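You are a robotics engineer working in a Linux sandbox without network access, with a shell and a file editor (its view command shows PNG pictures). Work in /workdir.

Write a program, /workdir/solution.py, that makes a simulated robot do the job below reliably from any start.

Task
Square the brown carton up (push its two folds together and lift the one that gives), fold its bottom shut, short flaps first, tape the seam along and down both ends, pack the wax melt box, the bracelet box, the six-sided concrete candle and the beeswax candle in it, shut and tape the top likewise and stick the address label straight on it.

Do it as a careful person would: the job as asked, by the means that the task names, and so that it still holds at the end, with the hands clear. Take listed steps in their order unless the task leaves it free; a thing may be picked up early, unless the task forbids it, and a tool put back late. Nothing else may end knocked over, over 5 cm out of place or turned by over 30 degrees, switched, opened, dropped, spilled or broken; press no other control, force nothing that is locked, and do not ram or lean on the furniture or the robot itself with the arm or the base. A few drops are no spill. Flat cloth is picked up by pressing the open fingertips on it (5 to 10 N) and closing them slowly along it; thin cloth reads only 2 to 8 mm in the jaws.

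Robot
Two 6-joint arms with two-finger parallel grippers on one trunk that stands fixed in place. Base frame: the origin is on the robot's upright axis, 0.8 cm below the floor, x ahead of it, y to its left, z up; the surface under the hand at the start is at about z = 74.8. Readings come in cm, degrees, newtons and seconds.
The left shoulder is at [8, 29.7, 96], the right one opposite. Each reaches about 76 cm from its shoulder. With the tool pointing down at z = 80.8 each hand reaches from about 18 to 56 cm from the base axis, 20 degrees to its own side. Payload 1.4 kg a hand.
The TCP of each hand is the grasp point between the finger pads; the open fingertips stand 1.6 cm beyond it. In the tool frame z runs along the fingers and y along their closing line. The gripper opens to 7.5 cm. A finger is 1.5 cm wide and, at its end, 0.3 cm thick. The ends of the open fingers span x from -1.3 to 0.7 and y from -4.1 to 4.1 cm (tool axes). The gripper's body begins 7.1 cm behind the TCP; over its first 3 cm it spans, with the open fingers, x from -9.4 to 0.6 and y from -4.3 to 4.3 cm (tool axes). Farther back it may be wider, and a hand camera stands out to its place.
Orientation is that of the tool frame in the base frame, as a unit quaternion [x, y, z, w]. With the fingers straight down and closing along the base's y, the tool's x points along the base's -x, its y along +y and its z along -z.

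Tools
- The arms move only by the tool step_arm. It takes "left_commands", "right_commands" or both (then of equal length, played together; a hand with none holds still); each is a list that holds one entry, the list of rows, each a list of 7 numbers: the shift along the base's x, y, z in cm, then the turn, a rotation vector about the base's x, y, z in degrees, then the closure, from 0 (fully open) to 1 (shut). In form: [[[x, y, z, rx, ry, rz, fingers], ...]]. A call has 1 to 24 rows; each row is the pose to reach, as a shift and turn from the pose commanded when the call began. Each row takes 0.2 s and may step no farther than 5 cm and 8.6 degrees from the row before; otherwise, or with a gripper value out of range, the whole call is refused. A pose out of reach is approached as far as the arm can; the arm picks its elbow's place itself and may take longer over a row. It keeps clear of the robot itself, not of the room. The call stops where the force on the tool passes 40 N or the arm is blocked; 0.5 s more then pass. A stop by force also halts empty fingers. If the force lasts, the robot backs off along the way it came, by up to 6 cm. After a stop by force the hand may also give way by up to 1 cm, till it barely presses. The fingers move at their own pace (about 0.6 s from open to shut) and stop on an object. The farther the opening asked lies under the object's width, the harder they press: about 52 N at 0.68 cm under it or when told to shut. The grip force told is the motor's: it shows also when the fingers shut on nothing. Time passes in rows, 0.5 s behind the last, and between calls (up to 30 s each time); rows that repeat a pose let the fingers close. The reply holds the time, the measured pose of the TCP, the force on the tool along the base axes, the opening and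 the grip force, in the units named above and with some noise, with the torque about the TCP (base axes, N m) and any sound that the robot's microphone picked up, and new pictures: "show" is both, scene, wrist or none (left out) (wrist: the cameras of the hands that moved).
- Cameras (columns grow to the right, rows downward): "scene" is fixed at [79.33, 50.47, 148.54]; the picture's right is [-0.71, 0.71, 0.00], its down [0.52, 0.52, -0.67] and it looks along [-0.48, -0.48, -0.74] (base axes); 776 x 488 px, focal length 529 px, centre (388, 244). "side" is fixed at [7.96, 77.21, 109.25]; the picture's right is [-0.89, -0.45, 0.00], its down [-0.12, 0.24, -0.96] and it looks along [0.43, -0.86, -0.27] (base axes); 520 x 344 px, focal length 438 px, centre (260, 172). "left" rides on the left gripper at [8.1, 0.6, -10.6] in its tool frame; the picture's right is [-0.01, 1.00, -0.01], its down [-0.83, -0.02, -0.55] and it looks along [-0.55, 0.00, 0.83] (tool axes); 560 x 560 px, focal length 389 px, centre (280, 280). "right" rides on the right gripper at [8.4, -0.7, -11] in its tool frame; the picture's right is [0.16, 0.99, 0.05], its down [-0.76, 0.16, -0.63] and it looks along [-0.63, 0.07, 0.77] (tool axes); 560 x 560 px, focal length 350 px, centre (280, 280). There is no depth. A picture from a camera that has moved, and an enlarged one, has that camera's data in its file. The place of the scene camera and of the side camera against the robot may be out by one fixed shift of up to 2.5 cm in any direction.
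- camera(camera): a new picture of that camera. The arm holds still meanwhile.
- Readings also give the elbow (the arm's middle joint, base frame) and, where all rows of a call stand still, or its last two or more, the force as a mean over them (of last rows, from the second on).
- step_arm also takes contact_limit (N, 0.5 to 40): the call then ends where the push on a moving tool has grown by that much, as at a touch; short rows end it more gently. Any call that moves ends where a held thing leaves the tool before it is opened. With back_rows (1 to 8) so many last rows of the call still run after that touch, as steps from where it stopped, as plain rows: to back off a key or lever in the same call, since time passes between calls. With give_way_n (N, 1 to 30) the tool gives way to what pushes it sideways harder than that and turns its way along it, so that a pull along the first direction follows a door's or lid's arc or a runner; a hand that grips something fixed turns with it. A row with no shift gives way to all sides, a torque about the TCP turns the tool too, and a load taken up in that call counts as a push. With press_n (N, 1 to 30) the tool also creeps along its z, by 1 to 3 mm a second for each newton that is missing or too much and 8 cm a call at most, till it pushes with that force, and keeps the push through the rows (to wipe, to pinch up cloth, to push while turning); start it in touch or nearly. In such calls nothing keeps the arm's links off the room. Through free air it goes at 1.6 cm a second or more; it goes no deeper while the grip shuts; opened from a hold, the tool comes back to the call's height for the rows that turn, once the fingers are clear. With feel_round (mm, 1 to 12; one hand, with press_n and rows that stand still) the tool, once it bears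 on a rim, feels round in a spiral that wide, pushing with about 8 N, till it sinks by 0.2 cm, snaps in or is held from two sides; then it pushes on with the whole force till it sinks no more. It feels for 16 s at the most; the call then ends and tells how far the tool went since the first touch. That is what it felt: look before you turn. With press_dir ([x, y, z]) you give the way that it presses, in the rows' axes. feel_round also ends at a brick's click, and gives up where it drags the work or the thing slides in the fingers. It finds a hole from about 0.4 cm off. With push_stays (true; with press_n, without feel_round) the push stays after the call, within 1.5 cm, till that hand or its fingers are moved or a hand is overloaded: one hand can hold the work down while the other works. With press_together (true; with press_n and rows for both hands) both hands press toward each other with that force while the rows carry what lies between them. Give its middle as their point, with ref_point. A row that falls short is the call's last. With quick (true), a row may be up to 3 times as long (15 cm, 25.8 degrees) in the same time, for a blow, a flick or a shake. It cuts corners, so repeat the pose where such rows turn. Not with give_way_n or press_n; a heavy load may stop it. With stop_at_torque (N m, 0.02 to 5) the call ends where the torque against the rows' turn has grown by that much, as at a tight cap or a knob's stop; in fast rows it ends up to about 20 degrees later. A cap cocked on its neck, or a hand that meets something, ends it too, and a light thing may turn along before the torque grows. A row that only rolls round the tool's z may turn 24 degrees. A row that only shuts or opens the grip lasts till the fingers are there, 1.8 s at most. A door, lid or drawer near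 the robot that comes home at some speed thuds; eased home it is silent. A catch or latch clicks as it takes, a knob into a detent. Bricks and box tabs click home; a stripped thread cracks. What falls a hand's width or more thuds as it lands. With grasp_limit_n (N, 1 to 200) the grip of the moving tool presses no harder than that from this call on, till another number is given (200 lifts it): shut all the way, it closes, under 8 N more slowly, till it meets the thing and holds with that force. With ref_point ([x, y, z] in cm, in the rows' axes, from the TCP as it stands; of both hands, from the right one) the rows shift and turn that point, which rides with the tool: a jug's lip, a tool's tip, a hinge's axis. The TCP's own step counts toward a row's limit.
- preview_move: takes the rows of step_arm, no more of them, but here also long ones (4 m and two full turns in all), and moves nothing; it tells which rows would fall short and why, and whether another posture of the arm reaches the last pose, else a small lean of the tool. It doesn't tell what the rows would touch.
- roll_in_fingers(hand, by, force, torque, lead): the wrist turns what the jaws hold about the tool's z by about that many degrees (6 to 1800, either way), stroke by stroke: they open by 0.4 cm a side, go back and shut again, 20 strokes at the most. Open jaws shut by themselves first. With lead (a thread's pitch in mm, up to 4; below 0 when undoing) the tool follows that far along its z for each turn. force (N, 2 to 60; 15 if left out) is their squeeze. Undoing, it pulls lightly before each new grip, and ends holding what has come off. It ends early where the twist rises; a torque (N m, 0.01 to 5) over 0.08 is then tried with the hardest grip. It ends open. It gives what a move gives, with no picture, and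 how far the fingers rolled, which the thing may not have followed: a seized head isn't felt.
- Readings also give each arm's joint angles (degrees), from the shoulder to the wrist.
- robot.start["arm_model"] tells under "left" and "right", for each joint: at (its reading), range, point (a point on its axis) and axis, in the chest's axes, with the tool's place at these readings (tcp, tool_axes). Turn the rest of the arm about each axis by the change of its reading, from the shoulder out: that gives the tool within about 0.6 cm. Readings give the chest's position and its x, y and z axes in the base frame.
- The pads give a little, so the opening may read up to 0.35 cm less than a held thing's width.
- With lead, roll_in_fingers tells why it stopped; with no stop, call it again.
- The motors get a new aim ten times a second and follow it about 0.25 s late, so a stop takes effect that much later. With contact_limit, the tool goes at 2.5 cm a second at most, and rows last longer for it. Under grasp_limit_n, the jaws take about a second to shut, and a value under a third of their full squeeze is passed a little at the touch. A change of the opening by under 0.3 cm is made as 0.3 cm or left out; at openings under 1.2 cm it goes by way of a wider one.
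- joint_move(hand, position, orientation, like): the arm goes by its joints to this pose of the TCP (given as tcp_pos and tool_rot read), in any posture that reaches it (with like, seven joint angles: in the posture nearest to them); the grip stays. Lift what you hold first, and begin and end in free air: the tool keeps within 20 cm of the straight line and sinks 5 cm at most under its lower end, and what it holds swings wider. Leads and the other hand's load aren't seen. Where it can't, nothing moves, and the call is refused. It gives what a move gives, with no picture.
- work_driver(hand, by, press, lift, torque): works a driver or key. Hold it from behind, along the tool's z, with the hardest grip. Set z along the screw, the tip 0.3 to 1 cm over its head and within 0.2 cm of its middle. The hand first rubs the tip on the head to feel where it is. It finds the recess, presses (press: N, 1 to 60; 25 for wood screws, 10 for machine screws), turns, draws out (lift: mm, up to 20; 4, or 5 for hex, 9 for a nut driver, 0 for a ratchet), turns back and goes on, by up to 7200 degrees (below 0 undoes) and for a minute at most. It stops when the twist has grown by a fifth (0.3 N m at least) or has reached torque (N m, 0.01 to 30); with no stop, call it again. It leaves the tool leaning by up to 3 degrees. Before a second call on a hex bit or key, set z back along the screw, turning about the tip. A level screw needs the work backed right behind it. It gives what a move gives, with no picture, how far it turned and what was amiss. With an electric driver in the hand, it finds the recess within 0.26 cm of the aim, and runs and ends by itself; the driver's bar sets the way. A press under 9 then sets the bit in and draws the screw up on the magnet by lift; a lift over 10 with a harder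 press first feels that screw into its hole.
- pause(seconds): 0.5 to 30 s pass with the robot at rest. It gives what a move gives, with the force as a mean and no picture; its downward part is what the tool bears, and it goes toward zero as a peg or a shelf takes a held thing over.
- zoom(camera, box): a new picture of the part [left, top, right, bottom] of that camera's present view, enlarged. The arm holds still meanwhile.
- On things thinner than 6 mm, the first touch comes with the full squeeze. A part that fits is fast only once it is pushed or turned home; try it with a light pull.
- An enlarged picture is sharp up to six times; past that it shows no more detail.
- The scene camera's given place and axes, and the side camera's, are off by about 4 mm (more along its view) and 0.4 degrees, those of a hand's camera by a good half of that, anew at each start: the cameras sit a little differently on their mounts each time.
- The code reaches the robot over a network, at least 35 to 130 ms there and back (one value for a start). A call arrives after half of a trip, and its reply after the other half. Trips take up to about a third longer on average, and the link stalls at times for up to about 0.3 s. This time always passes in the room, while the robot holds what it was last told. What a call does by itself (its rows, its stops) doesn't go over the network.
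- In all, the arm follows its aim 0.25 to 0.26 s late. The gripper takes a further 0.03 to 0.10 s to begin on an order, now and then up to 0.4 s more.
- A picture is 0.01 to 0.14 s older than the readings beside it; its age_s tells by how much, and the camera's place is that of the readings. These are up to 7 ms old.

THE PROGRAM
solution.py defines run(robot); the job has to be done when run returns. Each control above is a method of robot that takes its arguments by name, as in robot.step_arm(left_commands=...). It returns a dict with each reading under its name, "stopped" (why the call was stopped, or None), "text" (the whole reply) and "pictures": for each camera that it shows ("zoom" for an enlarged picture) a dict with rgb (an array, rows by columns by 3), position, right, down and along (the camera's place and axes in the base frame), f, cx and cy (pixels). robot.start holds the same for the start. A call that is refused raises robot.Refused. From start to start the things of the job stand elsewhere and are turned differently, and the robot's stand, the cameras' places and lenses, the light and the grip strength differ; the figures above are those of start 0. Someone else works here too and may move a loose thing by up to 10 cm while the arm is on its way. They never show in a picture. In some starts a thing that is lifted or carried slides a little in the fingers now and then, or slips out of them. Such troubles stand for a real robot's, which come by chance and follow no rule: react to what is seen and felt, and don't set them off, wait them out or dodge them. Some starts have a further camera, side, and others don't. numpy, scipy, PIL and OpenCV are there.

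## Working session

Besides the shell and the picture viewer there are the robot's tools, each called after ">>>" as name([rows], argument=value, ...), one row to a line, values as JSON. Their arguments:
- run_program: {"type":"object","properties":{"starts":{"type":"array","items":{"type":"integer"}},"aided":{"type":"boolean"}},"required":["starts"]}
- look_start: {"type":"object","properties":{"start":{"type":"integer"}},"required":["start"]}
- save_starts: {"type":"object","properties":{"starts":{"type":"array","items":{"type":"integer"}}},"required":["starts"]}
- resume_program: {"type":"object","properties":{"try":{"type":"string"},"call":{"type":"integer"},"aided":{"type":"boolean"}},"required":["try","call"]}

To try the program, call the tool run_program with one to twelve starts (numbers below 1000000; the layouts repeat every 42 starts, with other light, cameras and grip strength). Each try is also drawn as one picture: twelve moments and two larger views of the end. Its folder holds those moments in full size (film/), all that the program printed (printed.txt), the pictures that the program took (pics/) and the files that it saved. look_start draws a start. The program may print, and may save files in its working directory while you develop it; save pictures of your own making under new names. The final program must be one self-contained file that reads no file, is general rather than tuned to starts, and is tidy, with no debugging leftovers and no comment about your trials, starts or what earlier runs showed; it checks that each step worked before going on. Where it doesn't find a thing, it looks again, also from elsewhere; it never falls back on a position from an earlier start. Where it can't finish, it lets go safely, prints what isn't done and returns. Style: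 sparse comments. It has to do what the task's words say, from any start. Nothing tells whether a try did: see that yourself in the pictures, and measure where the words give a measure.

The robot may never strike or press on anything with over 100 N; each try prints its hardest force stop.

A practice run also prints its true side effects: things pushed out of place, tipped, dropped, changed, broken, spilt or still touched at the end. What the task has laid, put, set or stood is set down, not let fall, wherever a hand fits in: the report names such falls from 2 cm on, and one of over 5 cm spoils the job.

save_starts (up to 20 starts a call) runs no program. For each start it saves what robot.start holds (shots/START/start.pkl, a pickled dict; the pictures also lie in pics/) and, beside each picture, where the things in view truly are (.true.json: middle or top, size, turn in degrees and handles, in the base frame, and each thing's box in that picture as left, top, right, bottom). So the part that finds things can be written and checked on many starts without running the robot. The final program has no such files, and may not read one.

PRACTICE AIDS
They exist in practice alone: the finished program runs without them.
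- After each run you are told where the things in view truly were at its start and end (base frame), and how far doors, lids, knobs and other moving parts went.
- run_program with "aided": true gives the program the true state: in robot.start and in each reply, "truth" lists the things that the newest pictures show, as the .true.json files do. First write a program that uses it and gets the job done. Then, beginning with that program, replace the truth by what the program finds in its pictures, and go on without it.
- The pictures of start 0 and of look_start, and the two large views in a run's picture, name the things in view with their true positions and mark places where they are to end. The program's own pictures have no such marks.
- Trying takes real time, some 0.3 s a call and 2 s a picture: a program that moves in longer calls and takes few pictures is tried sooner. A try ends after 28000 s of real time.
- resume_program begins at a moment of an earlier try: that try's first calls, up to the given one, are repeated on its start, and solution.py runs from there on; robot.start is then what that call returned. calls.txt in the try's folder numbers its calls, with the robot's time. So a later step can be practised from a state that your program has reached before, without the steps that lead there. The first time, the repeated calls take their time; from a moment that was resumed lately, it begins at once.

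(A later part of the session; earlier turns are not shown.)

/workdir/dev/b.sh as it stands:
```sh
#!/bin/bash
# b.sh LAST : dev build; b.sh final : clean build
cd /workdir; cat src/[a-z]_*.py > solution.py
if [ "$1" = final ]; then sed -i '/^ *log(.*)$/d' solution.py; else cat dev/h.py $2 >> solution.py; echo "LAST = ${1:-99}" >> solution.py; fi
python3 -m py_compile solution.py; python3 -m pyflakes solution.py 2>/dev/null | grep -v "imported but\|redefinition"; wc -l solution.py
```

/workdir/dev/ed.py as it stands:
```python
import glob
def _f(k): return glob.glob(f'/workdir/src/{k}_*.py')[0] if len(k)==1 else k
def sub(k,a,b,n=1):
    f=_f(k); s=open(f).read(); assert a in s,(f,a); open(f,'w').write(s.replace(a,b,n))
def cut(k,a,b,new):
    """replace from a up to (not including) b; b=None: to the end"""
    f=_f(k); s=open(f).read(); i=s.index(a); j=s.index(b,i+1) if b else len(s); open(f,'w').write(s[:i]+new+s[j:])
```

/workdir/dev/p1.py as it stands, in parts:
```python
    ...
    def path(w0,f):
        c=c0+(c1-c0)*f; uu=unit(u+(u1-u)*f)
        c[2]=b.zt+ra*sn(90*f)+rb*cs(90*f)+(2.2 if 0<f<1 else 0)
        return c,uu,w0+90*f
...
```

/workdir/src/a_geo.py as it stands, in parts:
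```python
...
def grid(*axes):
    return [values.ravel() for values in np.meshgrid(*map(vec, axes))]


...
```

```bash
cd /workdir && cat src/e_*.py src/f_*.py
```

```text
# ---------------------------------------------------------------- finding things

TABLE_LEVEL = 74.5
SURE = .5
GOODS = (('wax melt box', box_parts, (8.62, 5.27, 2.64), 180),
         ('bracelet box', box_parts, (7.61, 5.58, 3.04), 180),
         ('concrete candle', hex_parts, (5.77, 5., 4.31), 60),
         ('beeswax candle', pillar_parts, (4.21, 4.21, 7.6), 15))


class Thing:
    """A model, its parameters as last seen, how far they may be off, and the turns to try in a search."""

    def __init__(self, name, model, x, spread, yaws):
        self.name, self.model, self.x, self.spread, self.yaws = name, model, vec(x), vec(spread), yaws
        self.held = None

    @property
    def shape(self):
        return self.model(self.x)

    @property
    def middle(self):
        points = corners(self.shape)
        return (points.min(0) + points.max(0)) / 2


class Good(Thing):
    """One of the things to pack. Like the gun, it is gripped across its y axis; discs cover it from above."""

    side, squeeze, weight, tilt, foot = 1, 14, 0., -5, 0.

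    def __init__(self, name, parts, size, period, place):
        super().__init__(name, partial(rigid, parts(*size)), (*place, 0, 0, 0, 1),
                         (1, 1, 0, 8 * (period > 15), 0, 0, .04), range(0, period, 15))
        self.nominal, self.period, self.packed = vec(size), period, False

    length = property(lambda self: self.nominal[0] * self.x[6])
    width = property(lambda self: self.nominal[1] * self.x[6])
    height = property(lambda self: self.nominal[2] * self.x[6])
    hold = property(lambda self: (.75 * self.height - .3) * Z)

    @property
    def discs(self):
        if self.period < 180:
            return vec([(0, 0, self.length / 2)])
        return vec([(end * self.length / 4, 0, .62 * self.width) for end in (-1, 1)])


class Gun(Thing):
    side, squeeze, weight, tilt, foot = -1, 200, 4., 43, 2.9
    period, width, height, hold = 360, 2., 5.7, vec(-5.1, -1.9, -1.2)
    discs = vec((-14, -1.9, 2), (-10, -1.9, 2.5), (-5, -1.9, 2.5), (3.7, .9, 5.4), (9, -3, 3), (13.5, -4, 2.5))

    def __init__(self, place):
        super().__init__('tape gun', partial(rigid, GUN_PARTS), (*place + self.foot * Z, 0, 0, 0, 1),
                         (1.5, 1.5, 0, 6, 0, 0, 0), range(-108, 109, 12))


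class Bench:
    """What stands where, as the cameras tell it."""

    def __init__(self, robot):
        self.rig = Rig(robot, self.obstacles)
        self.left, self.right = self.rig.arms
        self.level, self.things = TABLE_LEVEL, []
        self.fixed = [cuboid(14, 120, -90, 90, 60, TABLE_LEVEL + 11), cuboid(62, 120, -50, 50, 60, TABLE_LEVEL + 30)]

    def obstacles(self, *but):
        return self.fixed + self.screens(*but)

    def screens(self, *but):
        return [solid for thing in self.things if not thing.held and thing not in but for solid in thing.shape]

    def on_table(self, x, y):
        return vec(x, y, self.level)

    def survey(self):
        rig, views, overviews = self.rig, [], []
        for arm in rig.arms:
            rig.stand_by(rig.other(arm))
            postures = []
            for distance in (44, 38, 34, 32, 32, 32):
                views.append(rig.look(arm, self.on_table(45, 0), distance, 55, None, postures))
                postures.append(arm.q)
            for x, y in ((52, 24), (42, 48)):
                overviews.append(rig.look(arm, self.on_table(x, y * arm.side), 42, 65))
        rig.stand_by(self.right)
        views.append(rig.scene(self.on_table(47, 0), 26))
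        overviews += [rig.scene(self.on_table(47, y), radius) for y, radius in ((34, 28), (-36, 28), (0, 70))]
        self.find_carton(views)
        for view in overviews:
            view.put(view.locate())
        self.find_table([views[0], views[6], *overviews[1::2], overviews[-1]])
        self.gun = Gun(self.on_table(50, -35))
        self.feeder = Thing('label', feeder_shape, (50, -42, self.level + 7.5, 0), (1.5, 1.5, .2, 6), range(-96, 97, 12))
        self.goods = [Good(*good, self.on_table(48, 27)) for good in GOODS]
        self.find_all(self.right, [self.gun, self.feeder], (28, 28), [*overviews[2:4], overviews[5]], views)
        self.find_all(self.left, self.goods, (28, 35), [views[0], *overviews[:2], overviews[4]], views[1:])
        self.fixed, self.gun_home = furniture_shape(self.table), self.gun.x[:4].copy()

    def find_table(self, views):
        guesses = search(table_shape, (*self.on_table(26, 0), 0), vec(14, 28), range(-12, 13, 2), views, 2, 8)
        found = best_fit(table_shape, guesses, (3, 3, 0, 3), views, window=2)
        log('table', found.evidence, found.x)
        if found.evidence < .4:
            raise Failed('the table was not found')
        self.table = found.x

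    def inset(self, points):
        """How far the points lie inside the free part of the table."""
        local = (points - self.table[:3]) @ spin(self.table[3])
        return np.minimum(22.5 - abs(local[..., 0] - 22.5), TABLE_WIDTH / 2 - abs(local[..., 1]))

    def find_all(self, arm, things, reach, views, further=()):
        """Searches round the things' places, takes the surest first, and looks from elsewhere for the rest."""
        missing = list(things)
        for _ in range(4):
            found, screens = [], self.screens(*missing)
            for thing in missing:
                for x in search(thing.model, thing.x, vec(reach), thing.yaws, views, thing.spread[0], 7):
                    best = sorted([*views, *further], key=lambda view: -len(view.support(thing.model(x))))[:5]
                    found.append((fit(thing.model, x, thing.spread, best, thing.spread[0], screens), thing))
            for result, thing in sorted(found, key=lambda item: -item[0].evidence):
                if thing in missing and result.evidence > SURE and self.vacant(thing, result.x):
                    log(thing.name, round(result.evidence, 2), result.x, miss(thing, result.x))
                    thing.x = result.x
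                    missing.remove(thing)
                    self.things += [thing] * (thing not in self.things)
            if not missing:
                return
            spots = missing[0].x[:2] + vec(reach) * self.rig.random.uniform(-.6, .6, (4, 2))
            views, further = [self.rig.look(arm, self.on_table(*spot), 36) for spot in spots], views
        raise Failed(f'the {missing[0].name} was not found')

    def vacant(self, thing, x):
        return clearance(corners(thing.model(x)[:1]).mean(0)[None], 0, self.screens(thing, self.carton)) > .5

    def recognise(self, thing, views, reach=0):
        """Updates the thing's place if the views show it there or within reach."""
        guesses = [thing.x]
        if reach:
            guesses += search(thing.model, thing.x, reach, thing.yaws, views, thing.spread[0], 3)
        spread = thing.spread * (np.arange(len(thing.x)) < 5)
        found = best_fit(thing.model, guesses, spread, views, screens=self.screens(thing))
        log('see', thing.name, round(found.evidence, 2), found.x, miss(thing, found.x))
        if found.evidence < SURE - .05 or not self.vacant(thing, found.x):
            return False
        thing.x = found.x
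        return True

    def find(self, arm, thing, distance=28.):
        """Looks at the thing anew, since it may have been moved."""
        views = [self.rig.look(arm, thing.middle, distance)]
        if not self.recognise(thing, views, 13):
            self.find_all(arm, [thing], (21, 21), views + [self.rig.scene(thing.middle, 22)])
        return views

    def find_carton(self, views):
        """Finds the flat carton, which also serves as the pattern for calibrating arms and cameras."""
        def sight(view, guesses, window):
            return best_fit(lying_carton, guesses, (3, 3, 1, 5, 0), [view], window=window, slack=12)

        guess, best = vec(*self.on_table(45, 5), -90, FLAT), Fit(0, None, None)
        for view in views[::6] + views[1::3]:
            found = sight(view, search(lying_carton, guess, (21, 28), range(-88, 90, 8), [view], 2, 3), 2)
            best = max(best, found, key=lambda found: found.evidence)
            if best.evidence > .55:
                break
        x = best.x
        sightings = [sight(view, search(lying_carton, x, 7, (-6, 0, 6), [view], 1.5, 2), 1.5) for view in views]
        x = self.calibrate(x, views, sightings)
        reverse = x + vec(*SHORT * toward(x[3]), 180, 0)
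        if evidence(lying_carton(reverse), views) > evidence(lying_carton(x), views) + .02:
            x = reverse
        log('rev', evidence(lying_carton(reverse), views), evidence(lying_carton(x), views), vec([s.evidence for s in sightings]))
        x = self.calibrate(x, views, [sight(view, [x], .7) for view in views])
        self.level = x[2]
        self.carton = Thing('carton', lying_carton, x, (1.5, 1.5, 0, 5, 0), range(-30, 31, 6))
        self.things = [self.carton]

    def calibrate(self, guess, views, sightings):
        """Sets the errors of arms and cameras under which the sightings agree, and returns what they show."""
        rig = self.rig

        def marks(x, place):
            points = upright([vec([-10, -12, 0], [-10, 12, 0], [25, 12, 0], [25, -12, 0], [7, 0, 15])], x)[0]
            return (points - place[0]) @ place[1]

        def residuals(state):
            rig.left.error, rig.right.error = state[:36].reshape(2, -1) * ARM_ERROR
            rig.scene_error = state[36:42] * SCENE_ERROR
            x[:4] = guess[:4] + 10 * state[42:]
            misses = vec([(marks(x, view.locate()) - points).ravel() for view, points in seen]) / .35
            size = dot(misses, misses)[:, None] / 40 + 1e-9
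            return np.r_[state, (misses * np.sqrt(np.log1p(size) / size)).ravel()]

        seen = [(view, marks(found.x, found.places[0])) for view, found in zip(views, sightings) if found.evidence > .3]
        if len(seen) < 9:
            raise Failed('the carton was not found')
        x = guess.copy()
        r = residuals(least_squares(residuals, np.zeros(46), ftol=1e-3).x)
        log('calibrated', x, len(seen), norm(r[:42]), norm(r[46:].reshape(-1, 15), axis=1).round(1))
        for view in views:
            view.put(view.locate())
        return x


# ---------------------------------------------------------------- handling

PAD = vec(-.3, 0, 1)
Aim = namedtuple('Aim', 'point R grip force by', defaults=(None, ZERO, TIP))


def closure(opening):
    return float(np.clip(1 - opening / 7.5, 0, 1))


def seen_from_base(site, aim):
    """An aim that is given at a site (x, y, z and yaw), or at many sites."""
    S = spin(site[..., 3])
    return aim._replace(point=site[..., :3] + dot(S, aim.point[..., None, :]), R=S @ aim.R, force=S @ aim.force)


def postures(arm, sites, aims):
    aims = [seen_from_base(sites, aim) for aim in aims]
    return np.stack([arm.joints(aim.point, aim.R, aim.by) for aim in aims], -2)


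def above(aim, height, back=0.):
    return aim._replace(point=aim.point + height * Z - back * aim.R[..., 2], force=ZERO)


def grasp_on(item, tilt, roll, cant=0.):
    return Aim(item.hold, turn(vec(cant)[..., None] * toward(roll)) @ leaning(tilt, roll, roll), by=PAD)


def dots(shape):
    """Points round the solids' ends."""
    return np.vstack([np.linspace(solid, np.roll(solid, 1, 1), 5).reshape(-1, 3) for solid in shape])


class Handler(Bench):
    """Picks things up and sets them down."""

    def go(self, arm, site, aim, pace=1.):
        self.rig.travel(arm, arm.to(*seen_from_base(site, aim)), pace)

    def play(self, site, paths, speed=1., **options):
        self.rig.move({arm: [arm.to(*seen_from_base(site, aim)) for aim in aims] for arm, aims in paths.items()},
                      speed, **options)

    def take(self, arm, thing, widths, force, weight=0.):
        opened = arm.order.grip
        self.rig.grip(arm, 1, force)
        if not widths[0] < arm.width < widths[1]:
            self.rig.grip(arm, opened)
            raise Failed(f'the {thing.name} is not in the fingers')
        arm.carry(thing.shape, weight)
        thing.held = arm

    def release(self, thing, site, opening):
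        arm, thing.held = thing.held, None
        thing.x[:4] = site[:4]
        arm.let_go()
        self.rig.grip(arm, closure(opening))

    def arm_for(self, item):
        return self.left if item.side > 0 else self.right

    def pick(self, item, plan):
        """Lifts the item by the grasp that the plan returns first."""
        arm = self.arm_for(item)
        for _ in range(8):
            views = self.find(arm, item)
            chosen, planned = plan(), item.x
            if chosen is None:
                continue
            grasp = chosen[0]
            self.go(arm, item.x, above(grasp, 5.5)._replace(grip=closure(max(item.width + 2, 5))))
            views.append(self.rig.view(arm))
            if self.recognise(item, views[-1:]) and norm(item.x[:2] - planned[:2]) < 1:
                self.recognise(item, views)
                self.play(item.x, {arm: [above(grasp, 3.5), grasp]}, contact_limit=22)
                self.take(arm, item, item.width + vec(-.7, .6), item.squeeze, item.weight)
                self.play(item.x, {arm: [above(grasp, 6)]}, 1.5)
                return chosen
        raise Failed(f'the {item.name} could not be picked up')

    def in_hand(self, item, grasp):
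        """The grasp as the hand's camera shows it, since things slide in the fingers."""
        arm = item.held
        view = self.rig.view(arm)
        R = arm.pose()[1] @ grasp.R.T
        origin = arm.point(PAD) - R @ grasp.point
        sliding = frame(Z, grasp.R[:, 1])

        def model(x):
            return placed(item.model(np.r_[np.zeros(6), item.x[6]]), *(R @ part for part in slid(x)))

        def slid(x):
            S = turn(sliding @ x[3:])
            return origin @ R + sliding @ x[:3] + grasp.point - S @ grasp.point, S

        guesses = [vec(0, 0, 0, 0, pitch, 0) for pitch in (0, -12, 12)]
        found = best_fit(model, guesses, (.6, .15, .6, 1, 5, 1), [view], window=.7, slack=.3)
        log('inhand', item.name, round(found.evidence, 2), found.x.round(1), miss(item, np.r_[R @ slid(found.x)[0], 0, 0, 0, item.x[6]]))
        if found.evidence < .4:
            return grasp
        shift, S = slid(found.x)
        return grasp._replace(point=(grasp.point + origin @ R - shift) @ S, R=S.T @ grasp.R)

    def put(self, item, site, grasp):
        arm = item.held
        self.go(arm, site, above(grasp, 5), .7)
        grasp = self.in_hand(item, grasp)
        self.play(site, {arm: [above(grasp, .1)]})
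        self.release(item, site, max(item.width + 2, 5))
        self.play(site, {arm: [above(grasp, 5.5)]}, 2)

    def room_for(self, item, sites, zone):
        """The gap between the item, at each of the sites, and those points of the zone that are low enough."""
        low = zone[zone[:, 2] < self.level + item.height + 1, :2]
        centres = seen_from_base(sites[..., None, :], Aim(item.discs, np.eye(3))).point[..., :2]
        return (KDTree(low).query(centres)[0] - item.discs[:, 2]).min(-1)

    def awkward(self, item, sites):
        """How hard it is to take the item from the sites in the grasp that the work with it needs."""
        roll = np.arange(0, 360, max(item.period, 60))
        flaws = lack(margin(postures(self.arm_for(item), sites, [grasp_on(item, item.tilt, r) for r in roll])), 15)
        return np.minimum(flaws.min(-1), 3 + 9 * (item is self.gun)) + np.minimum(flaws, 3).mean(-1) / 5

    def plan_shift(self, item, zone):
        """A grasp, the grasp as it sets the item down, and a handy site outside the zone."""
        arm, others = self.arm_for(item), self.screens(item, self.carton)
        sites = np.stack(grid(range(22, 68, 2), item.side * np.arange(10, 70, 2), [self.level + item.foot], range(0, 360, 15)), -1)
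        centres = seen_from_base(sites[:, None], Aim(item.discs, np.eye(3))).point
        price = (2 * lack(self.room_for(item, sites, zone), 3) + 2 * lack(self.room_for(item, sites, dots(others)), 5)
                 + 4 * lack((self.inset(centres) - item.discs[:, 2]).min(1), 2) + self.awkward(item, sites) / 2)
        handy = np.argsort(price + self.rig.random.uniform(0, .8, len(price)))[:400]
        roll, tilt, cant = grid(range(0, 360, item.period), range(-15, 56, 5), (-10, 0, 10) if item.period == 180 else [0])
        up = grasp_on(item, tilt, roll, cant)
        q = postures(arm, item.x, [up, above(up, 6)])
        cost = ((tilt - item.tilt) / 50) ** 2 + abs(cant) / 10
        easy = np.argsort(cost + lack(margin(q).min(1), 10) + lack(self.rig.gap(arm, q, 7, others).min(1), 1))[:12]
        k, g = (values.astype(int) for values in grid(handy, easy))
        down = grasp_on(item, tilt[g], roll[g])
        q = np.concatenate([q[g], postures(arm, sites[k], [down, above(down, 5.5)])], 1)
        cost = cost[g] + price[k] + norm(q[:, 0] - q[:, 2], axis=1) / 300
        best, flaw = self.rig.choose({arm: q}, cost, 1, opening=7, shape=others + self.fixed[1:])
        k, g = k[best], g[best]
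        log('shift', item.name, sites[k], 'flaw %.1f price %.1f' % (flaw, price[k]), margin(q[best]).round(), tilt[g], cant[g])
        if flaw > 2.5 and item is not self.gun:
            return self.coax(item)
        return grasp_on(item, tilt[g], roll[g], cant[g]), grasp_on(item, tilt[g], roll[g]), sites[k]

    def shift(self, item, zone):
        _, down, site = self.pick(item, lambda: self.plan_shift(item, zone))
        self.put(item, site, down)

    def coax(self, good):
        """Draws a good that can't be gripped where it lies nearer with a fingertip."""
        arm, length, width = self.left, good.length, good.width
        way, offset, tilt, direction, roll = grid(range(0, 360, min(good.period, 90)), (-.25, 0, .25), range(0, 61, 10),
                                                  range(-60, 61, 20), range(-90, 91, 30))
        outward = heading(good.x[:3] - shoulder(1)) - good.x[3]
        ends = (way % 180 == 0) & (good.period > 60)
        if good.period <= 60:
            way = way + 90
        side = toward(way + 90) * (offset * np.where(ends, width, length))[:, None]
        touch = toward(way) * np.where(ends, length, width)[:, None] / 2 + side + 1.3 * Z
        R = leaning(tilt, outward + direction, outward + direction + roll)
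        aims = [Aim(touch + toward(way) * out + up * Z, R, 1) for out, up in ((3.2, 4), (3.2, 0), (-2.5, 0), (-1.5, 5))]
        turning = (good.period > 60) * ~ends * offset * np.sign(sin(2 * outward))
        cost = 4 * (1 - cos(way - outward)) + (tilt / 60) ** 2 + (roll / 90) ** 2 + abs(offset) - 4 * turning
        best, flaw = self.rig.choose({arm: postures(arm, good.x, aims)}, cost, 1, opening=0,
                                     shape=self.obstacles(good, self.carton))
        log('coax', flaw, way[best], offset[best], tilt[best], direction[best], roll[best], outward)
        if flaw > 3:
            raise Failed(f'the {good.name} is out of reach')
        aims = [Aim(aim.point[best], R[best], 1) for aim in aims]
        self.go(arm, good.x, aims[0])
        self.play(good.x, {arm: aims[1:]}, .7)
```

```bash
cd /workdir && cat src/g_*.py src/h_*.py src/y_*.py
```

```text
# ---------------------------------------------------------------- the carton

FORK = 2.2
FOOTPRINT = np.stack(grid(np.linspace(-10.5, 10.5, 7), np.linspace(-7.5, 7.5, 5), [0]), -1)
LEFT_FLAP, NEAR_FLAP, RIGHT_FLAP, FAR_FLAP = range(5, 9)
STANDING_SPREAD = (1.5, 1.5, 0, 5, 2, 8, 8, 8, 8, 0)


def flap_evidence(x, flap, views):
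    shape = standing_carton(x)
    return evidence([shape.pop(3 * flap + 1)], views, shape)


def right_fold(corner):
    return vec(LONG / 2 + SHORT * cos(corner), 0, BOARD + SHORT * sin(corner))


def poke_fold(side, opening, out, height, push=0., down=0., tilt=33.):
    """With one fingertip on the table, the other one's edge is as high as that fold's crease."""
    fold = right_fold(FLAT)[0] if side < 0 else -LONG / 2
    return Aim(vec(fold - side * (out + (opening + .6) * cos(tilt)), 0, height), leaning(tilt, 90 - 90 * side, 90),
               closure(opening), vec(side * push, 0, -down), vec(-.3, side * (opening / 2 + .3), 1.6))


def stop_fold(corner, push=0.):
    """The left fingertips at the lying carton's left fold; they yield as its wall leans over."""
    return poke_fold(1, 0, np.interp(corner, (104, 135), (0, 6)), max(0, corner - 110) / 16, push, 0,
                     np.interp(corner, (45, 95), (33, 48)))


def fork_fold(corner, push=0.):
    """The right fingers as a fork round the lying carton's right fold."""
    fold, seat = right_fold(corner), vec(-.3, 0, np.interp(corner, (40, 90, 135), (.2, 1, 1.5)))
    return Aim(fold, leaning(np.interp(corner, (25, 95, 135), (50, 42, 24)), 180, 90), closure(FORK),
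               -push * unit(fold + LONG / 2 * X), seat)


def pinch(hinge, angle=0., grip=None):
    """The right fingers round the middle of a long flap that leans toward +y by the angle."""
    R = turn(-angle * X)
    return Aim(hinge + 5 * R[:, 2], R @ leaning(40, 0, 0), grip, by=ZERO)


def pinch_right_flap(rim, angle=0., grip=None):
    return pinch(vec(0, -SHORT / 2 - BOARD / 2, rim), angle, grip)


def push_short_flap(side, rim, angle, push, radius):
    """Closed fingers on the outside of the short flap at that side of the crosswise carton."""
    inward = -side * X
    normal = inward * cos(angle) - Z * sin(angle)
    lean = np.interp(angle, (-60, 0, 110, 160), (.7, .36, .36, -.08))
    R = frame(lean * inward - .3 * Y - Z, X)
    point = vec(side * LONG / 2, 1.5, rim) + radius * (inward * sin(angle) + Z * cos(angle)) - .5 * normal
    return Aim(point, R, 1, push * normal, vec(-.4, 0, 1.6))


def push_left_flap(rim, y, z, down=0., tilt=75., x=-1.5, grip=1.):
    """The left fingers, nearly level and across the carton."""
    return Aim(vec(x, y, rim + z), leaning(tilt, -90, -90), grip, -down * Z)


def push_right_flap(rim, y, z, down=0.):
    return Aim(vec(-4.5, y, rim + z), frame(vec(.75, .9, -1), Y), 1, -down * Z)


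class Folder(Handler):
    """Sets the carton up and works its flaps."""

    def choose_site(self, sites, cost, outline, aims, ignore=()):
        """The best site for work on the carton, which there covers the outline."""
        others = self.screens(self.carton, *ignore)
        points = seen_from_base(sites[:, None], Aim(outline, np.eye(3))).point
        cost = cost + 2 * lack(self.inset(points).min(1), 2.5) + lack(clearance(points + Z, 0, others), 3)
        series = {arm: postures(arm, sites, own) for arm, own in aims.items()}
        best, flaw = self.rig.choose(series, cost, 2, opening=2, shape=others, alone=True)
        log('site', sites[best], 'flaw %.1f cost %.1f' % (flaw, cost[best]), *[margin(q[best]).round() for q in series.values()])
        return sites[best]

    def sites(self, xs, ys, yaws):
        return np.stack(grid(xs, ys, [self.level], yaws), -1)

    def drag_way(self, goal, fraction):
        """Where the flat carton is on its way to the goal: it moves off first and turns later."""
        start = self.carton.x
        yaw = start[3] + wrap(goal[..., 3] - start[3]) * fraction ** 1.5
        a, b = (x[..., :3] + SHORT / 2 * toward(x[..., 3]) for x in (start, goal))
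        middle = b + (a - b) * (1 - fraction) ** 1.5
        return np.concatenate([middle - SHORT / 2 * toward(yaw), yaw[..., None]], -1)

    def swept(self, goal, fractions):
        x, y = grid(np.linspace(-LONG / 2, LONG / 2 + SHORT, 15), np.linspace(-1, 1, 11) * (TALL / 2 + FLAP))
        sheet = Aim(np.c_[x, y, 0 * x + 1], np.eye(3))
        return np.concatenate([seen_from_base(self.drag_way(goal, f)[..., None, :], sheet).point for f in fractions], -2)

    def make_room(self):
        """Chooses where to square the carton, and moves what lies where it or the hands will go."""
        now = self.carton.x[:4]
        sites = np.vstack([now, self.sites(range(36, 54, 2), range(-4, 21, 2), range(-110, -69, 10))])
        cost = norm(wrap(sites - vec(43, 8, self.level, -90)) / vec(8, 8, 1, 25), axis=1) / 2 + .6 * (sites != now).any(1)
        aims = {self.left: [poke_fold(1, 0, 1.5, 0), *map(stop_fold, (100, 118, 135))],
                self.right: [poke_fold(-1, 1, 1.5, 0), fork_fold(90), fork_fold(135)]}
        aims[self.right] += [seen_from_base(vec(0, 0, 0, 180), aim) for aim in self.tube_pinch(90)]
        self.goal = self.choose_site(sites, cost, dots([cuboid(-12, 27, -9, 13, 0, 0)]), aims, [*self.goods, self.gun])
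        zone = [self.swept(self.goal, np.linspace(.4, 1, 4)), self.work_zone()]
        for arm, own in aims.items():
            centres, radii = arm.balls(postures(arm, self.goal, own), 2)
            zone += [(centres + np.outer(radii, unit(out - Z))).reshape(-1, 3) for out in (X, Y, -X, -Y)]
        zone = np.vstack(zone)
        for item in [*sorted(self.goods, key=lambda good: norm(good.x[:3] - shoulder(1)) - 5 * good.height), self.gun]:
            if self.room_for(item, item.x, zone) < 1 or item is self.gun and self.awkward(item, item.x) > 1.5:
                self.rig.stand_by(self.rig.other(self.arm_for(item)))
                self.shift(item, np.vstack([zone, self.swept(self.goal, (0, .2))]))

    def work_zone(self):
        points = np.stack(grid(range(28, 65), range(-20, 19), [self.level]), -1)
        return points[norm(points - self.on_table(46, -1), 3, axis=1) < 18]

    def drag(self):
        """Slides the flat carton under two fingertips to where both hands reach its folds."""
        for _ in range(8):
            self.find(self.left, self.carton, 36)
            now = self.carton.x[:4]
            off = wrap(self.goal - now)
            if norm(off[:2]) < 2.2 and abs(off[3]) < 5:
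                return
            way = [self.drag_way(self.goal, f) for f in np.linspace(0, min(1, 50 / (abs(off[3]) + 1)) ** .67, 5)]
            back = spin(-(now[3] + way[-1][3]) / 2)
            nearer = np.interp((now[:3] + SHORT / 2 * toward(now[3]))[0], (42, 52), (0, 4))
            aims = {}
            for arm in self.rig.arms:
                point = SHORT / 2 * X + back @ vec(-nearer, 10 * arm.side, 1.2)
                tilt = np.arange(8, 36, 3)
                R = back @ leaning(tilt, -30 * arm.side, 0)
                q = np.concatenate([postures(arm, site, [Aim(point, R)]) for site in way], 1)
                aims[arm] = Aim(point, R[np.argmin(lack(margin(q).min(1), 10) + tilt / 20)], 1)
                self.go(arm, now, above(aims[arm], 5))
            self.play(now, {arm: [above(aim, .7)] for arm, aim in aims.items()}, 2)
            pressing = dict(press_n=4, press_dir=[0, 0, -1])
            self.rig.move({arm: [arm.order] for arm in aims}, rest=6, **pressing)
            paths = {}
            for arm, aim in aims.items():
                along = [seen_from_base(site, above(aim, .7)) for site in way]
                paths[arm] = [arm.to(b.point + 1.6 * unit(b.point - a.point), b.R) for a, b in zip(along, along[1:])]
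            self.rig.move(paths, .7, **pressing)
            self.play(way[-1], {arm: [above(aim, 7)] for arm, aim in aims.items()}, 2)
            self.carton.x[:4] = way[-1]
            self.rig.stand_by(self.right)
        raise Failed('the flat carton does not slide into place')

    def break_open(self, attempt):
        """Pushes the flat carton's folds together at their creases and lifts the right one as it gives."""
        site, arms = self.carton.x, self.rig.arms
        openings, push = {self.left: 0, self.right: (1.1, .8, 1.45)[attempt % 3]}, min(24 + 3 * attempt, 31)
        tops = dict.fromkeys(arms, 0)

        def both(out, lift, *forces):
            return {arm: [poke_fold(arm.side, openings[arm], out, tops[arm] + lift[arm is self.right], *forces)]
                    for arm in arms}

        def arc(*stages):
            paths = {arm: [] for arm in arms}
            for corner, force in stages:
                fold = right_fold(corner)
                (left,), (right,) = both(0, (0, 0), force, force * fold[2] / 30).values()
                paths[self.left].append(left)
                paths[self.right].append(right._replace(point=right.point + fold - right_fold(FLAT)))
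            self.play(site, paths, .9, rest=2)

        for arm, (aim,) in both(1.3, (3, 3)).items():
            self.go(arm, site, aim)
        touching = both(1.3, (-.7, -.7))
        self.play(site, touching, rest=2)
        tops = {arm: arm.point(aim.by)[2] - self.level for arm, (aim,) in touching.items()}
        log('tops', vec([*tops.values()]))
        self.play(site, both(1.3, (.1, .1)))
        self.play(site, both(0, (0, 0), 9, 1.5), .5)
        self.play(site, both(0, (0, 1.5), 11, 1))
        span = norm(self.left.point() - self.right.point())
        self.play(site, both(0, (0, 1.5), push, 1), .6, rest=2)
        arc((14, .7 * push), (24, 11), (36, 9))
        log('shrink', span - norm(self.left.point() - self.right.point()))
        if span - norm(self.left.point() - self.right.point()) > 1:
            arc((50, 6), (70, 4))
            self.rig.wait(3)
            arc((55, 2), (40, 0), (30, -3))
            site[4] = 40
        else:
            arc((8, 6), (FLAT, 0))
        self.rig.move({arm: [arm.shifted(up * Z - 3 * arm.side * toward(site[3])) for up in (1, 5)] for arm in arms}, 1.5)

    def bend_over(self, furthest, seconds):
        """Leads the right fold on past square and holds it there, since the card springs back."""
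        site = self.carton.x
        corner = site[4]
        self.go(self.left, site, above(stop_fold(corner), 0, 4))
        self.go(self.right, site, above(fork_fold(corner), 0, 4)._replace(grip=closure(3.5)))
        stages = [(corner, 0), *((angle, 4) for angle in np.linspace(corner, 100, 6)),
                  *((angle, 2) for angle in np.linspace(105, furthest, 4))]
        self.play(site, {self.left: [stop_fold(*stage) for stage in stages],
                         self.right: [fork_fold(*stage) for stage in stages]}, .8)
        self.rig.wait(seconds)
        self.play(site, {self.left: [above(stop_fold(furthest), 1, 3)] * 3,
                         self.right: [fork_fold(115), fork_fold(100), above(fork_fold(90), 0, 5)]})
        site[4] = 88

    def watch_tube(self):
        """Measures the lying carton's place and corner angle."""
        carton = self.carton
        views = [self.rig.look(arm, carton.middle, 36, 45) for arm in self.rig.arms] + [self.rig.scene(carton.middle, 24)]
        best = Fit(0, None, None)
        for angles in (np.unique(np.maximum(carton.x[4] + vec(-10, 0, 10), FLAT)), np.arange(FLAT, 110, 10)):
            guesses = [x for corner in angles
                       for x in search(lying_carton, np.r_[carton.x[:4], corner], 13, range(-18, 19, 6), views, 1.5, 1)]
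            found = best_fit(lying_carton, guesses, (1.5, 1.5, 0, 5, 8), views, window=1.5)
            log('tube', round(found.evidence, 2), found.x, miss(carton, found.x), flaps())
            best = max(best, found, key=lambda found: found.evidence)
            if best.evidence > SURE:
                break
        if best.evidence < .35:
            raise Failed('the carton is not where it was squared')
        carton.x = best.x

    def square(self):
        carton, furthest, seconds = self.carton, 132, 15
        for attempt in range(8):
            if carton.x[4] < 18:
                self.drag()
                self.break_open(attempt)
            elif carton.x[4] < 86 - attempt / 2:
                if carton.x[4] > 70:
                    furthest, seconds = 137, 30
                self.bend_over(furthest, seconds)
            else:
                return
            self.watch_tube()
        raise Failed('the carton does not stay square')

    @staticmethod
    def tube_pinch(corner):
        """The way onto the near flap of the lying carton's upper wall, seen from the carton turned round."""
        hinge = vec(-SHORT * cos(corner), TALL / 2, SHORT * sin(corner) + .5)
        return [above(pinch(hinge - 2 * Z, 60, 0), 0, 5.5), pinch(hinge - Z, 65, 0), pinch(hinge + Z, 70)]

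    def crosswise_site(self, rim):
        sites = self.sites(np.arange(38, 50), np.arange(-6, 7), range(65, 96, 5))
        aims = {arm: [push_short_flap(arm.side, rim, angle, 0, 5.5) for angle in (-30, 45, 150)] for arm in self.rig.arms}
        aims[self.right] += [pinch_right_flap(rim), above(pinch_right_flap(rim), 5)]
        cost = norm((sites - vec(41, 0, self.level, 90)) / vec(8, 8, 1, 25), axis=1)
        return self.choose_site(sites, cost, FOOTPRINT, aims)

    def stand(self):
        """Lifts the tube by a bottom flap and stands it crosswise, bottom up."""
        carton, arm = self.carton, self.right
        self.rig.stand_by(self.left)
        site, (near, onto, level) = carton.x[:4] + vec(0, 0, 0, 180), self.tube_pinch(carton.x[4])
        goal, standing = self.crosswise_site(TALL + FLAP), pinch_right_flap(TALL + FLAP)
        self.go(arm, site, near)
        self.play(site, {arm: [onto]}, 1.5)
        self.rig.grip(arm, .7, 20)
        self.play(site, {arm: [level]})
        self.take(arm, carton, (.15, .7), 20)
        hinge = level.point - 5 * vec(0, sin(70), cos(70))
        way = [seen_from_base(site, pinch(hinge + up * Z, angle)) for up, angle in ((7, 60), (10, 40))]
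        way += [seen_from_base(goal, aim) for aim in (pinch(vec(0, -4.7, TALL + FLAP + 6), 20), above(standing, 3))]
        self.play(np.zeros(4), {arm: way}, 2, swing=5, rest=2)
        self.play(goal, {arm: [standing]}, .5)
        carton.model, carton.x = standing_carton, np.r_[goal, 90, np.zeros(5)]
        self.release(carton, goal, 4.5)
        self.play(goal, {arm: [above(standing, 1, 6)]}, 2)

    def watch(self, *arms):
        """Measures the standing carton's place and flaps."""
        carton, rig = self.carton, self.rig
        target, best = carton.x[:3] + rim_height(carton.x) * Z, Fit(0, None, None)
        views = [rig.look(arm, target, 32, 50) for arm in arms] + [rig.scene(carton.middle, 22)]
        for reach, yaws in ((0, ()), (14, range(-24, 25, 6)), (21, range(-90, 90, 8))):
            guesses = search(standing_carton, carton.x, reach, yaws, views, 1.5, 3) if reach else [carton.x]
            x = best_fit(standing_carton, guesses, STANDING_SPREAD, views, window=1.5).x
            for flap in range(4):
                options = [np.r_[x[:5 + flap], angle, x[6 + flap:]] for angle in np.r_[x[5 + flap], -72:110:6]]
                x = max(options, key=lambda x: flap_evidence(x, flap, views) - abs(x - carton.x)[5 + flap] / 400)
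            found = fit(standing_carton, x, STANDING_SPREAD, views, .6)
            log('watch', round(found.evidence, 2), found.x.round(1), miss(carton, found.x), flaps())
            best = max(best, found, key=lambda found: found.evidence)
            if best.evidence > .45:
                break
        if best.evidence < .33:
            raise Failed('the carton is not standing as it should')
        carton.x = best.x

    def fold_short_flaps(self):
        """Bends both short flaps in past level, so that they stay level when let go."""
        carton, arms = self.carton, self.rig.arms
        self.watch(*arms)
        for furthest, seconds in ((146, 8), (158, 12), (168, 20)):
            rim = rim_height(carton.x) - BOARD
            paths = {}
            for arm, flap in zip(arms, (FAR_FLAP, NEAR_FLAP)):
                angle = carton.x[flap]
                self.go(arm, carton.x, push_short_flap(arm.side, rim, angle - 25, 0, 9))
                paths[arm] = [push_short_flap(arm.side, rim, angle - 12, 0, 6)]
                paths[arm] += [push_short_flap(arm.side, rim, a, min(6, (a - angle) / 12), np.interp(a, (40, 110), (5.5, 4.3)))
                               for a in np.linspace(angle, furthest, 9)]
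            self.play(carton.x, paths, .8)
            self.rig.wait(seconds)
            self.play(carton.x, {arm: [push_short_flap(arm.side, rim, *stage) for stage in ((120, 3, 4.3), (85, 0, 4.5), (30, 0, 8))]
                                 for arm in arms})
            carton.x[[NEAR_FLAP, FAR_FLAP]] = .6 * furthest
            self.watch(*arms)
            if carton.x[[NEAR_FLAP, FAR_FLAP]].min() > 82:
                return

    def carry(self, goal):
        """Moves the standing carton by its right flap, and keeps hold of that."""
        carton, arm = self.carton, self.right
        grasp = pinch_right_flap(rim_height(carton.x), carton.x[RIGHT_FLAP])
        self.rig.stand_by(self.left)
        self.go(arm, carton.x, above(grasp, 3, 4)._replace(grip=closure(5)))
        self.play(carton.x, {arm: [grasp]}, 2)
        self.take(arm, carton, (.15, .7), 25)
        way = [seen_from_base(site, above(grasp, .5)) for site in np.linspace(carton.x[:4], goal, 8)]
        self.play(np.zeros(4), {arm: [*way, seen_from_base(goal, grasp)]}, 1.5, swing=5, rest=2)
        carton.x[:4], carton.held = goal, None
        arm.let_go()

    def let_flap_go(self):
        arm = self.right
        self.rig.grip(arm, closure(4))
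        self.rig.move({arm: [arm.shifted(3 * Z - 4 * arm.order.R[:, 2])]})

    def fold_long_flaps(self):
        """Ends with the left fingers across both flaps."""
        carton, left, right = self.carton, self.left, self.right
        rim = rim_height(carton.x) + .1
        self.carry(self.taping_site(rim))
        self.watch(left)
        site, near, far = carton.x, partial(push_left_flap, rim), partial(push_right_flap, rim)
        self.go(left, site, near(11, 5, 0, 65))
        self.play(site, {left: [near(7.6, 5, 0, 70), near(4.6, 4.5), near(.6, 3.5), near(.6, .6, 3), near(1.1, .6, 8)]}, rest=10)
        self.play(site, {left: [near(2.6, 3), near(7.6, 5, 0, 70), near(10.6, 3, 0, 65, grip=.1),
                                near(10.6, -1, 0, 65, -3.5, .1), near(8.2, -1.3, 0, 65, -3.5, .1)]}, 1.5)
        site[LEFT_FLAP] = 50
        self.let_flap_go()
        self.go(right, site, far(-10.8, 5.5))
        self.play(site, {right: [far(-7.6, 5.5), far(.4, 4.8), far(-.1, 2.5, 2), far(-1.6, .6, 7), far(-2.9, .6, 9)]}, .8)
        self.play(site, {left: [near(10.6, 0, 0, 62, -3.5, .1), near(9.6, 7, 0, 60), near(.6, 7.5, 0, 70)]}, 2)
        self.play(site, {left: [near(-1.4, 4), near(-2, .6, 3), near(-2, .5, 14)]}, .8)
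        self.play(site, {right: [far(-2.9, .6), far(-3.6, 4), far(-7.6, 10)]}, 1.5)
        site[5:9] = 90
        self.watch(right)
        if carton.x[[LEFT_FLAP, RIGHT_FLAP]].min() < 78:
            raise Failed('the long flaps are not shut')


# ---------------------------------------------------------------- taping and turning over

END = LONG / 2 + BOARD + ROLLER_RADIUS
# Roller along the seam and above the top, the gun's pitch, push outward and downward, the gun's yaw.
TAPE_START = ((END + 1.3, 3, 42), (END + 1.3, -1, 46, 0, 0, -8), (END + 1, -3.4, 56, 0, 0, -9))
TAPE_FAR_END = ((END, -3.4, 56, -7, 0, -9), (END, -1.8, 56, -7, -1, -9), (END - .1, -.2, 52, -7, -1, -6),
                (END - .5, .8, 48, -5, 0, -2), (END - 1.5, 1.3, 45, -1, 6), (6, 1.3, 45, -1, 7))
TAPE_TOP = ((-3, 1.3, 40, -2, 7), (-9.3, 1.3, 26, -1, 7))
TAPE_NEAR_END = ((-10.7, 1.3, 25, 0, 5), (-END - .35, 1, 25, 0, 1), (-END - .15, -.4, 25), (-END + .1, -.8, 25, 6, 1),
                 (-END + .1, -2.4, 25, 8, 2), (-END + .1, -5.3, 25, 8, 3))
TAPE_CUT = ((-END + .1, -5.3, 40, 8, 2), (-END + .1, -5.3, 50, 7, 2), (-END - .3, -5.3, 58, 6, 2))
TAPE_OFF = ((-15, -5.3, 55), (-18, 2, 48))


def roll_tape(grasp, top, stages):
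    """Aims for the gun's roller on the lengthwise carton."""
    def aim(x, z, pitch, outward=0, down=0, yaw=0):
        G = spin(yaw) @ turn(pitch * Y) @ turn(90 * X)
        return Aim(vec(x, 0, top + z), G @ grasp.R, None, vec(outward, 0, -down), PAD + (ROLLER - grasp.point) @ grasp.R)

    return [aim(*stage) for stage in stages]


class Taper(Folder):
    def taping_site(self, rim):
        sites = self.sites(np.arange(42, 54), np.arange(-7, 4), range(18, 40, 3))
        aims = {self.left: [push_left_flap(rim, -2, .5), push_left_flap(rim, 10.6, -1, 0, 65, -3.5),
                            push_left_flap(rim, 5.6, 0, 0, 25)],
                self.right: [pinch_right_flap(rim), push_right_flap(rim, .4, 4.8),
                             *roll_tape(grasp_on(self.gun, self.gun.tilt, 0), rim, TAPE_START + TAPE_NEAR_END[::5] + TAPE_CUT)]}
        cost = norm((sites - vec(47, -2, self.level, 28)) / vec(10, 10, 1, 20), axis=1)
        return self.choose_site(sites, cost, .85 * FOOTPRINT, aims, [self.gun])

    def tape(self):
        """Up the far end, along the seam and down the near end, while the left hand holds the carton."""
        rig, gun, left, right = self.rig, self.gun, self.left, self.right
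        grasp, = self.pick(gun, lambda: [grasp_on(gun, gun.tilt, 0)])
        site, rim = self.carton.x, rim_height(self.carton.x)
        hold = partial(push_left_flap, rim + .1)

        def roll(stages, speed=.5):
            self.play(site, {right: roll_tape(grasp, rim + BOARD, stages)}, speed, swing=3)
            log('roller', *roller_state(self, grasp))

        self.go(right, site, above(roll_tape(grasp, rim + BOARD, TAPE_START)[0], 2), .7)
        grasp = self.in_hand(gun, grasp)
        rig.heard = ''
        roll(TAPE_START, 1)
        roll(TAPE_FAR_END[:1])
        roll(TAPE_FAR_END[1:])
        self.play(site, {left: [hold(-2, 1), hold(5.6, 1, 0, 60, -1), hold(5.6, .4, 12, 60, -1)]}, 1.5)
        roll(TAPE_TOP, .7)
        self.play(site, {left: [hold(5.6, 1.5, 0, 60, -1), hold(5.6, 1.5, 0, 25, 0), hold(5.6, .2, 18, 25, 0)]})
        roll(TAPE_NEAR_END, .4)
        roll(TAPE_CUT, .6)
        roll(TAPE_OFF, 1.5)
        self.play(site, {left: [hold(5.6, 2, 0, 25, 0), hold(13, 6, 0, 25, 0)]}, 2)
        self.put(gun, gun.x[:4], grasp)

    def side_grip(self, arm, stages):
        """Closed fingertips against a long wall, turned so that the arm gets through all the stages."""
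        azimuth, dip, roll = grid(range(-24, 25, 8), (8, 14, 20), range(0, 360, 12))
        z = toward(azimuth - 90 * arm.side) * cos(dip)[:, None] - np.outer(sin(dip), Z)
        R = frame(z, Z) @ spin(roll)

        def aims(R):
            return [seen_from_base(site, Aim(vec(x, arm.side * (SHORT / 2 + .4 + out), height), R, 1, -arm.side * push * Y))
                    for site, x, height, out, push in stages]

        best, flaw = self.rig.choose({arm: postures(arm, np.zeros(4), aims(R))}, (azimuth ** 2 + dip ** 2) / 500, 2,
                                     opening=0, shape=self.obstacles(self.carton), alone=True)
        log('side', flaw, azimuth[best], dip[best], roll[best], margin(postures(arm, np.zeros(4), aims(R[best]))).round())
        return aims(R[best])

    def turn_over(self):
        """Lifts the carton between two fingertips near its open end, so that it swings over."""
        carton, arms = self.carton, self.rig.arms
        self.watch(*arms)
        now = carton.x[:4]
        goal = vec(43, 0, self.level, 10)
        goal[0] += max(0, 1.5 - self.inset(upright([FOOTPRINT], goal)[0]).min())
        stages = [(now, -2.5, 9.5, 3.5, 0), (now, -2.5, 8.4, 1.5, 0), (now, -2.5, 8.4, 0, 0), (now, -2.5, 8.4, 0, 7)]
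        stages += [(goal, x, height, 0, 7) for x, height in
                   ((-2.5, 8.6), (-2.5, 19), (-7, 18.5), (-3, 16.5), (1, 14.5), (2, 12), (2.5, 9.3))]
        stages += [(goal, 2.5, 9.3, 0, 0), (goal, 2.5, 10, 3.5, 0)]
        paths = {arm: self.side_grip(arm, stages) for arm in arms}
        for arm in arms:
            self.go(arm, np.zeros(4), paths[arm][0])
        for first, last, speed in ((1, 4, .5), (4, 5, .8), (5, 6, .8), (6, 9, .8), (9, 11, .8), (11, 13, .8)):
            self.play(np.zeros(4), {arm: path[first:last] for arm, path in paths.items()}, speed, rest=3)
        carton.x = np.r_[goal, 90, 0, 0, 0, 0, 90]
        self.watch(*arms)


class Job(Taper):
    STEPS = ('survey', 'make_room', 'square', 'stand', 'fold_short_flaps', 'fold_long_flaps', 'tape', 'turn_over')
```

```bash
cd /workdir && python3 - <<'E'
import sys; sys.path.insert(0,'dev')
from ed import *
sub('h',"grid(range(-24, 25, 8), (8, 14, 20), range(0, 360, 12))","grid(range(-32, 33, 8), (8, 14, 20), range(0, 360, 12))")
E
dev/b.sh 99
```

```text
1698 solution.py
```

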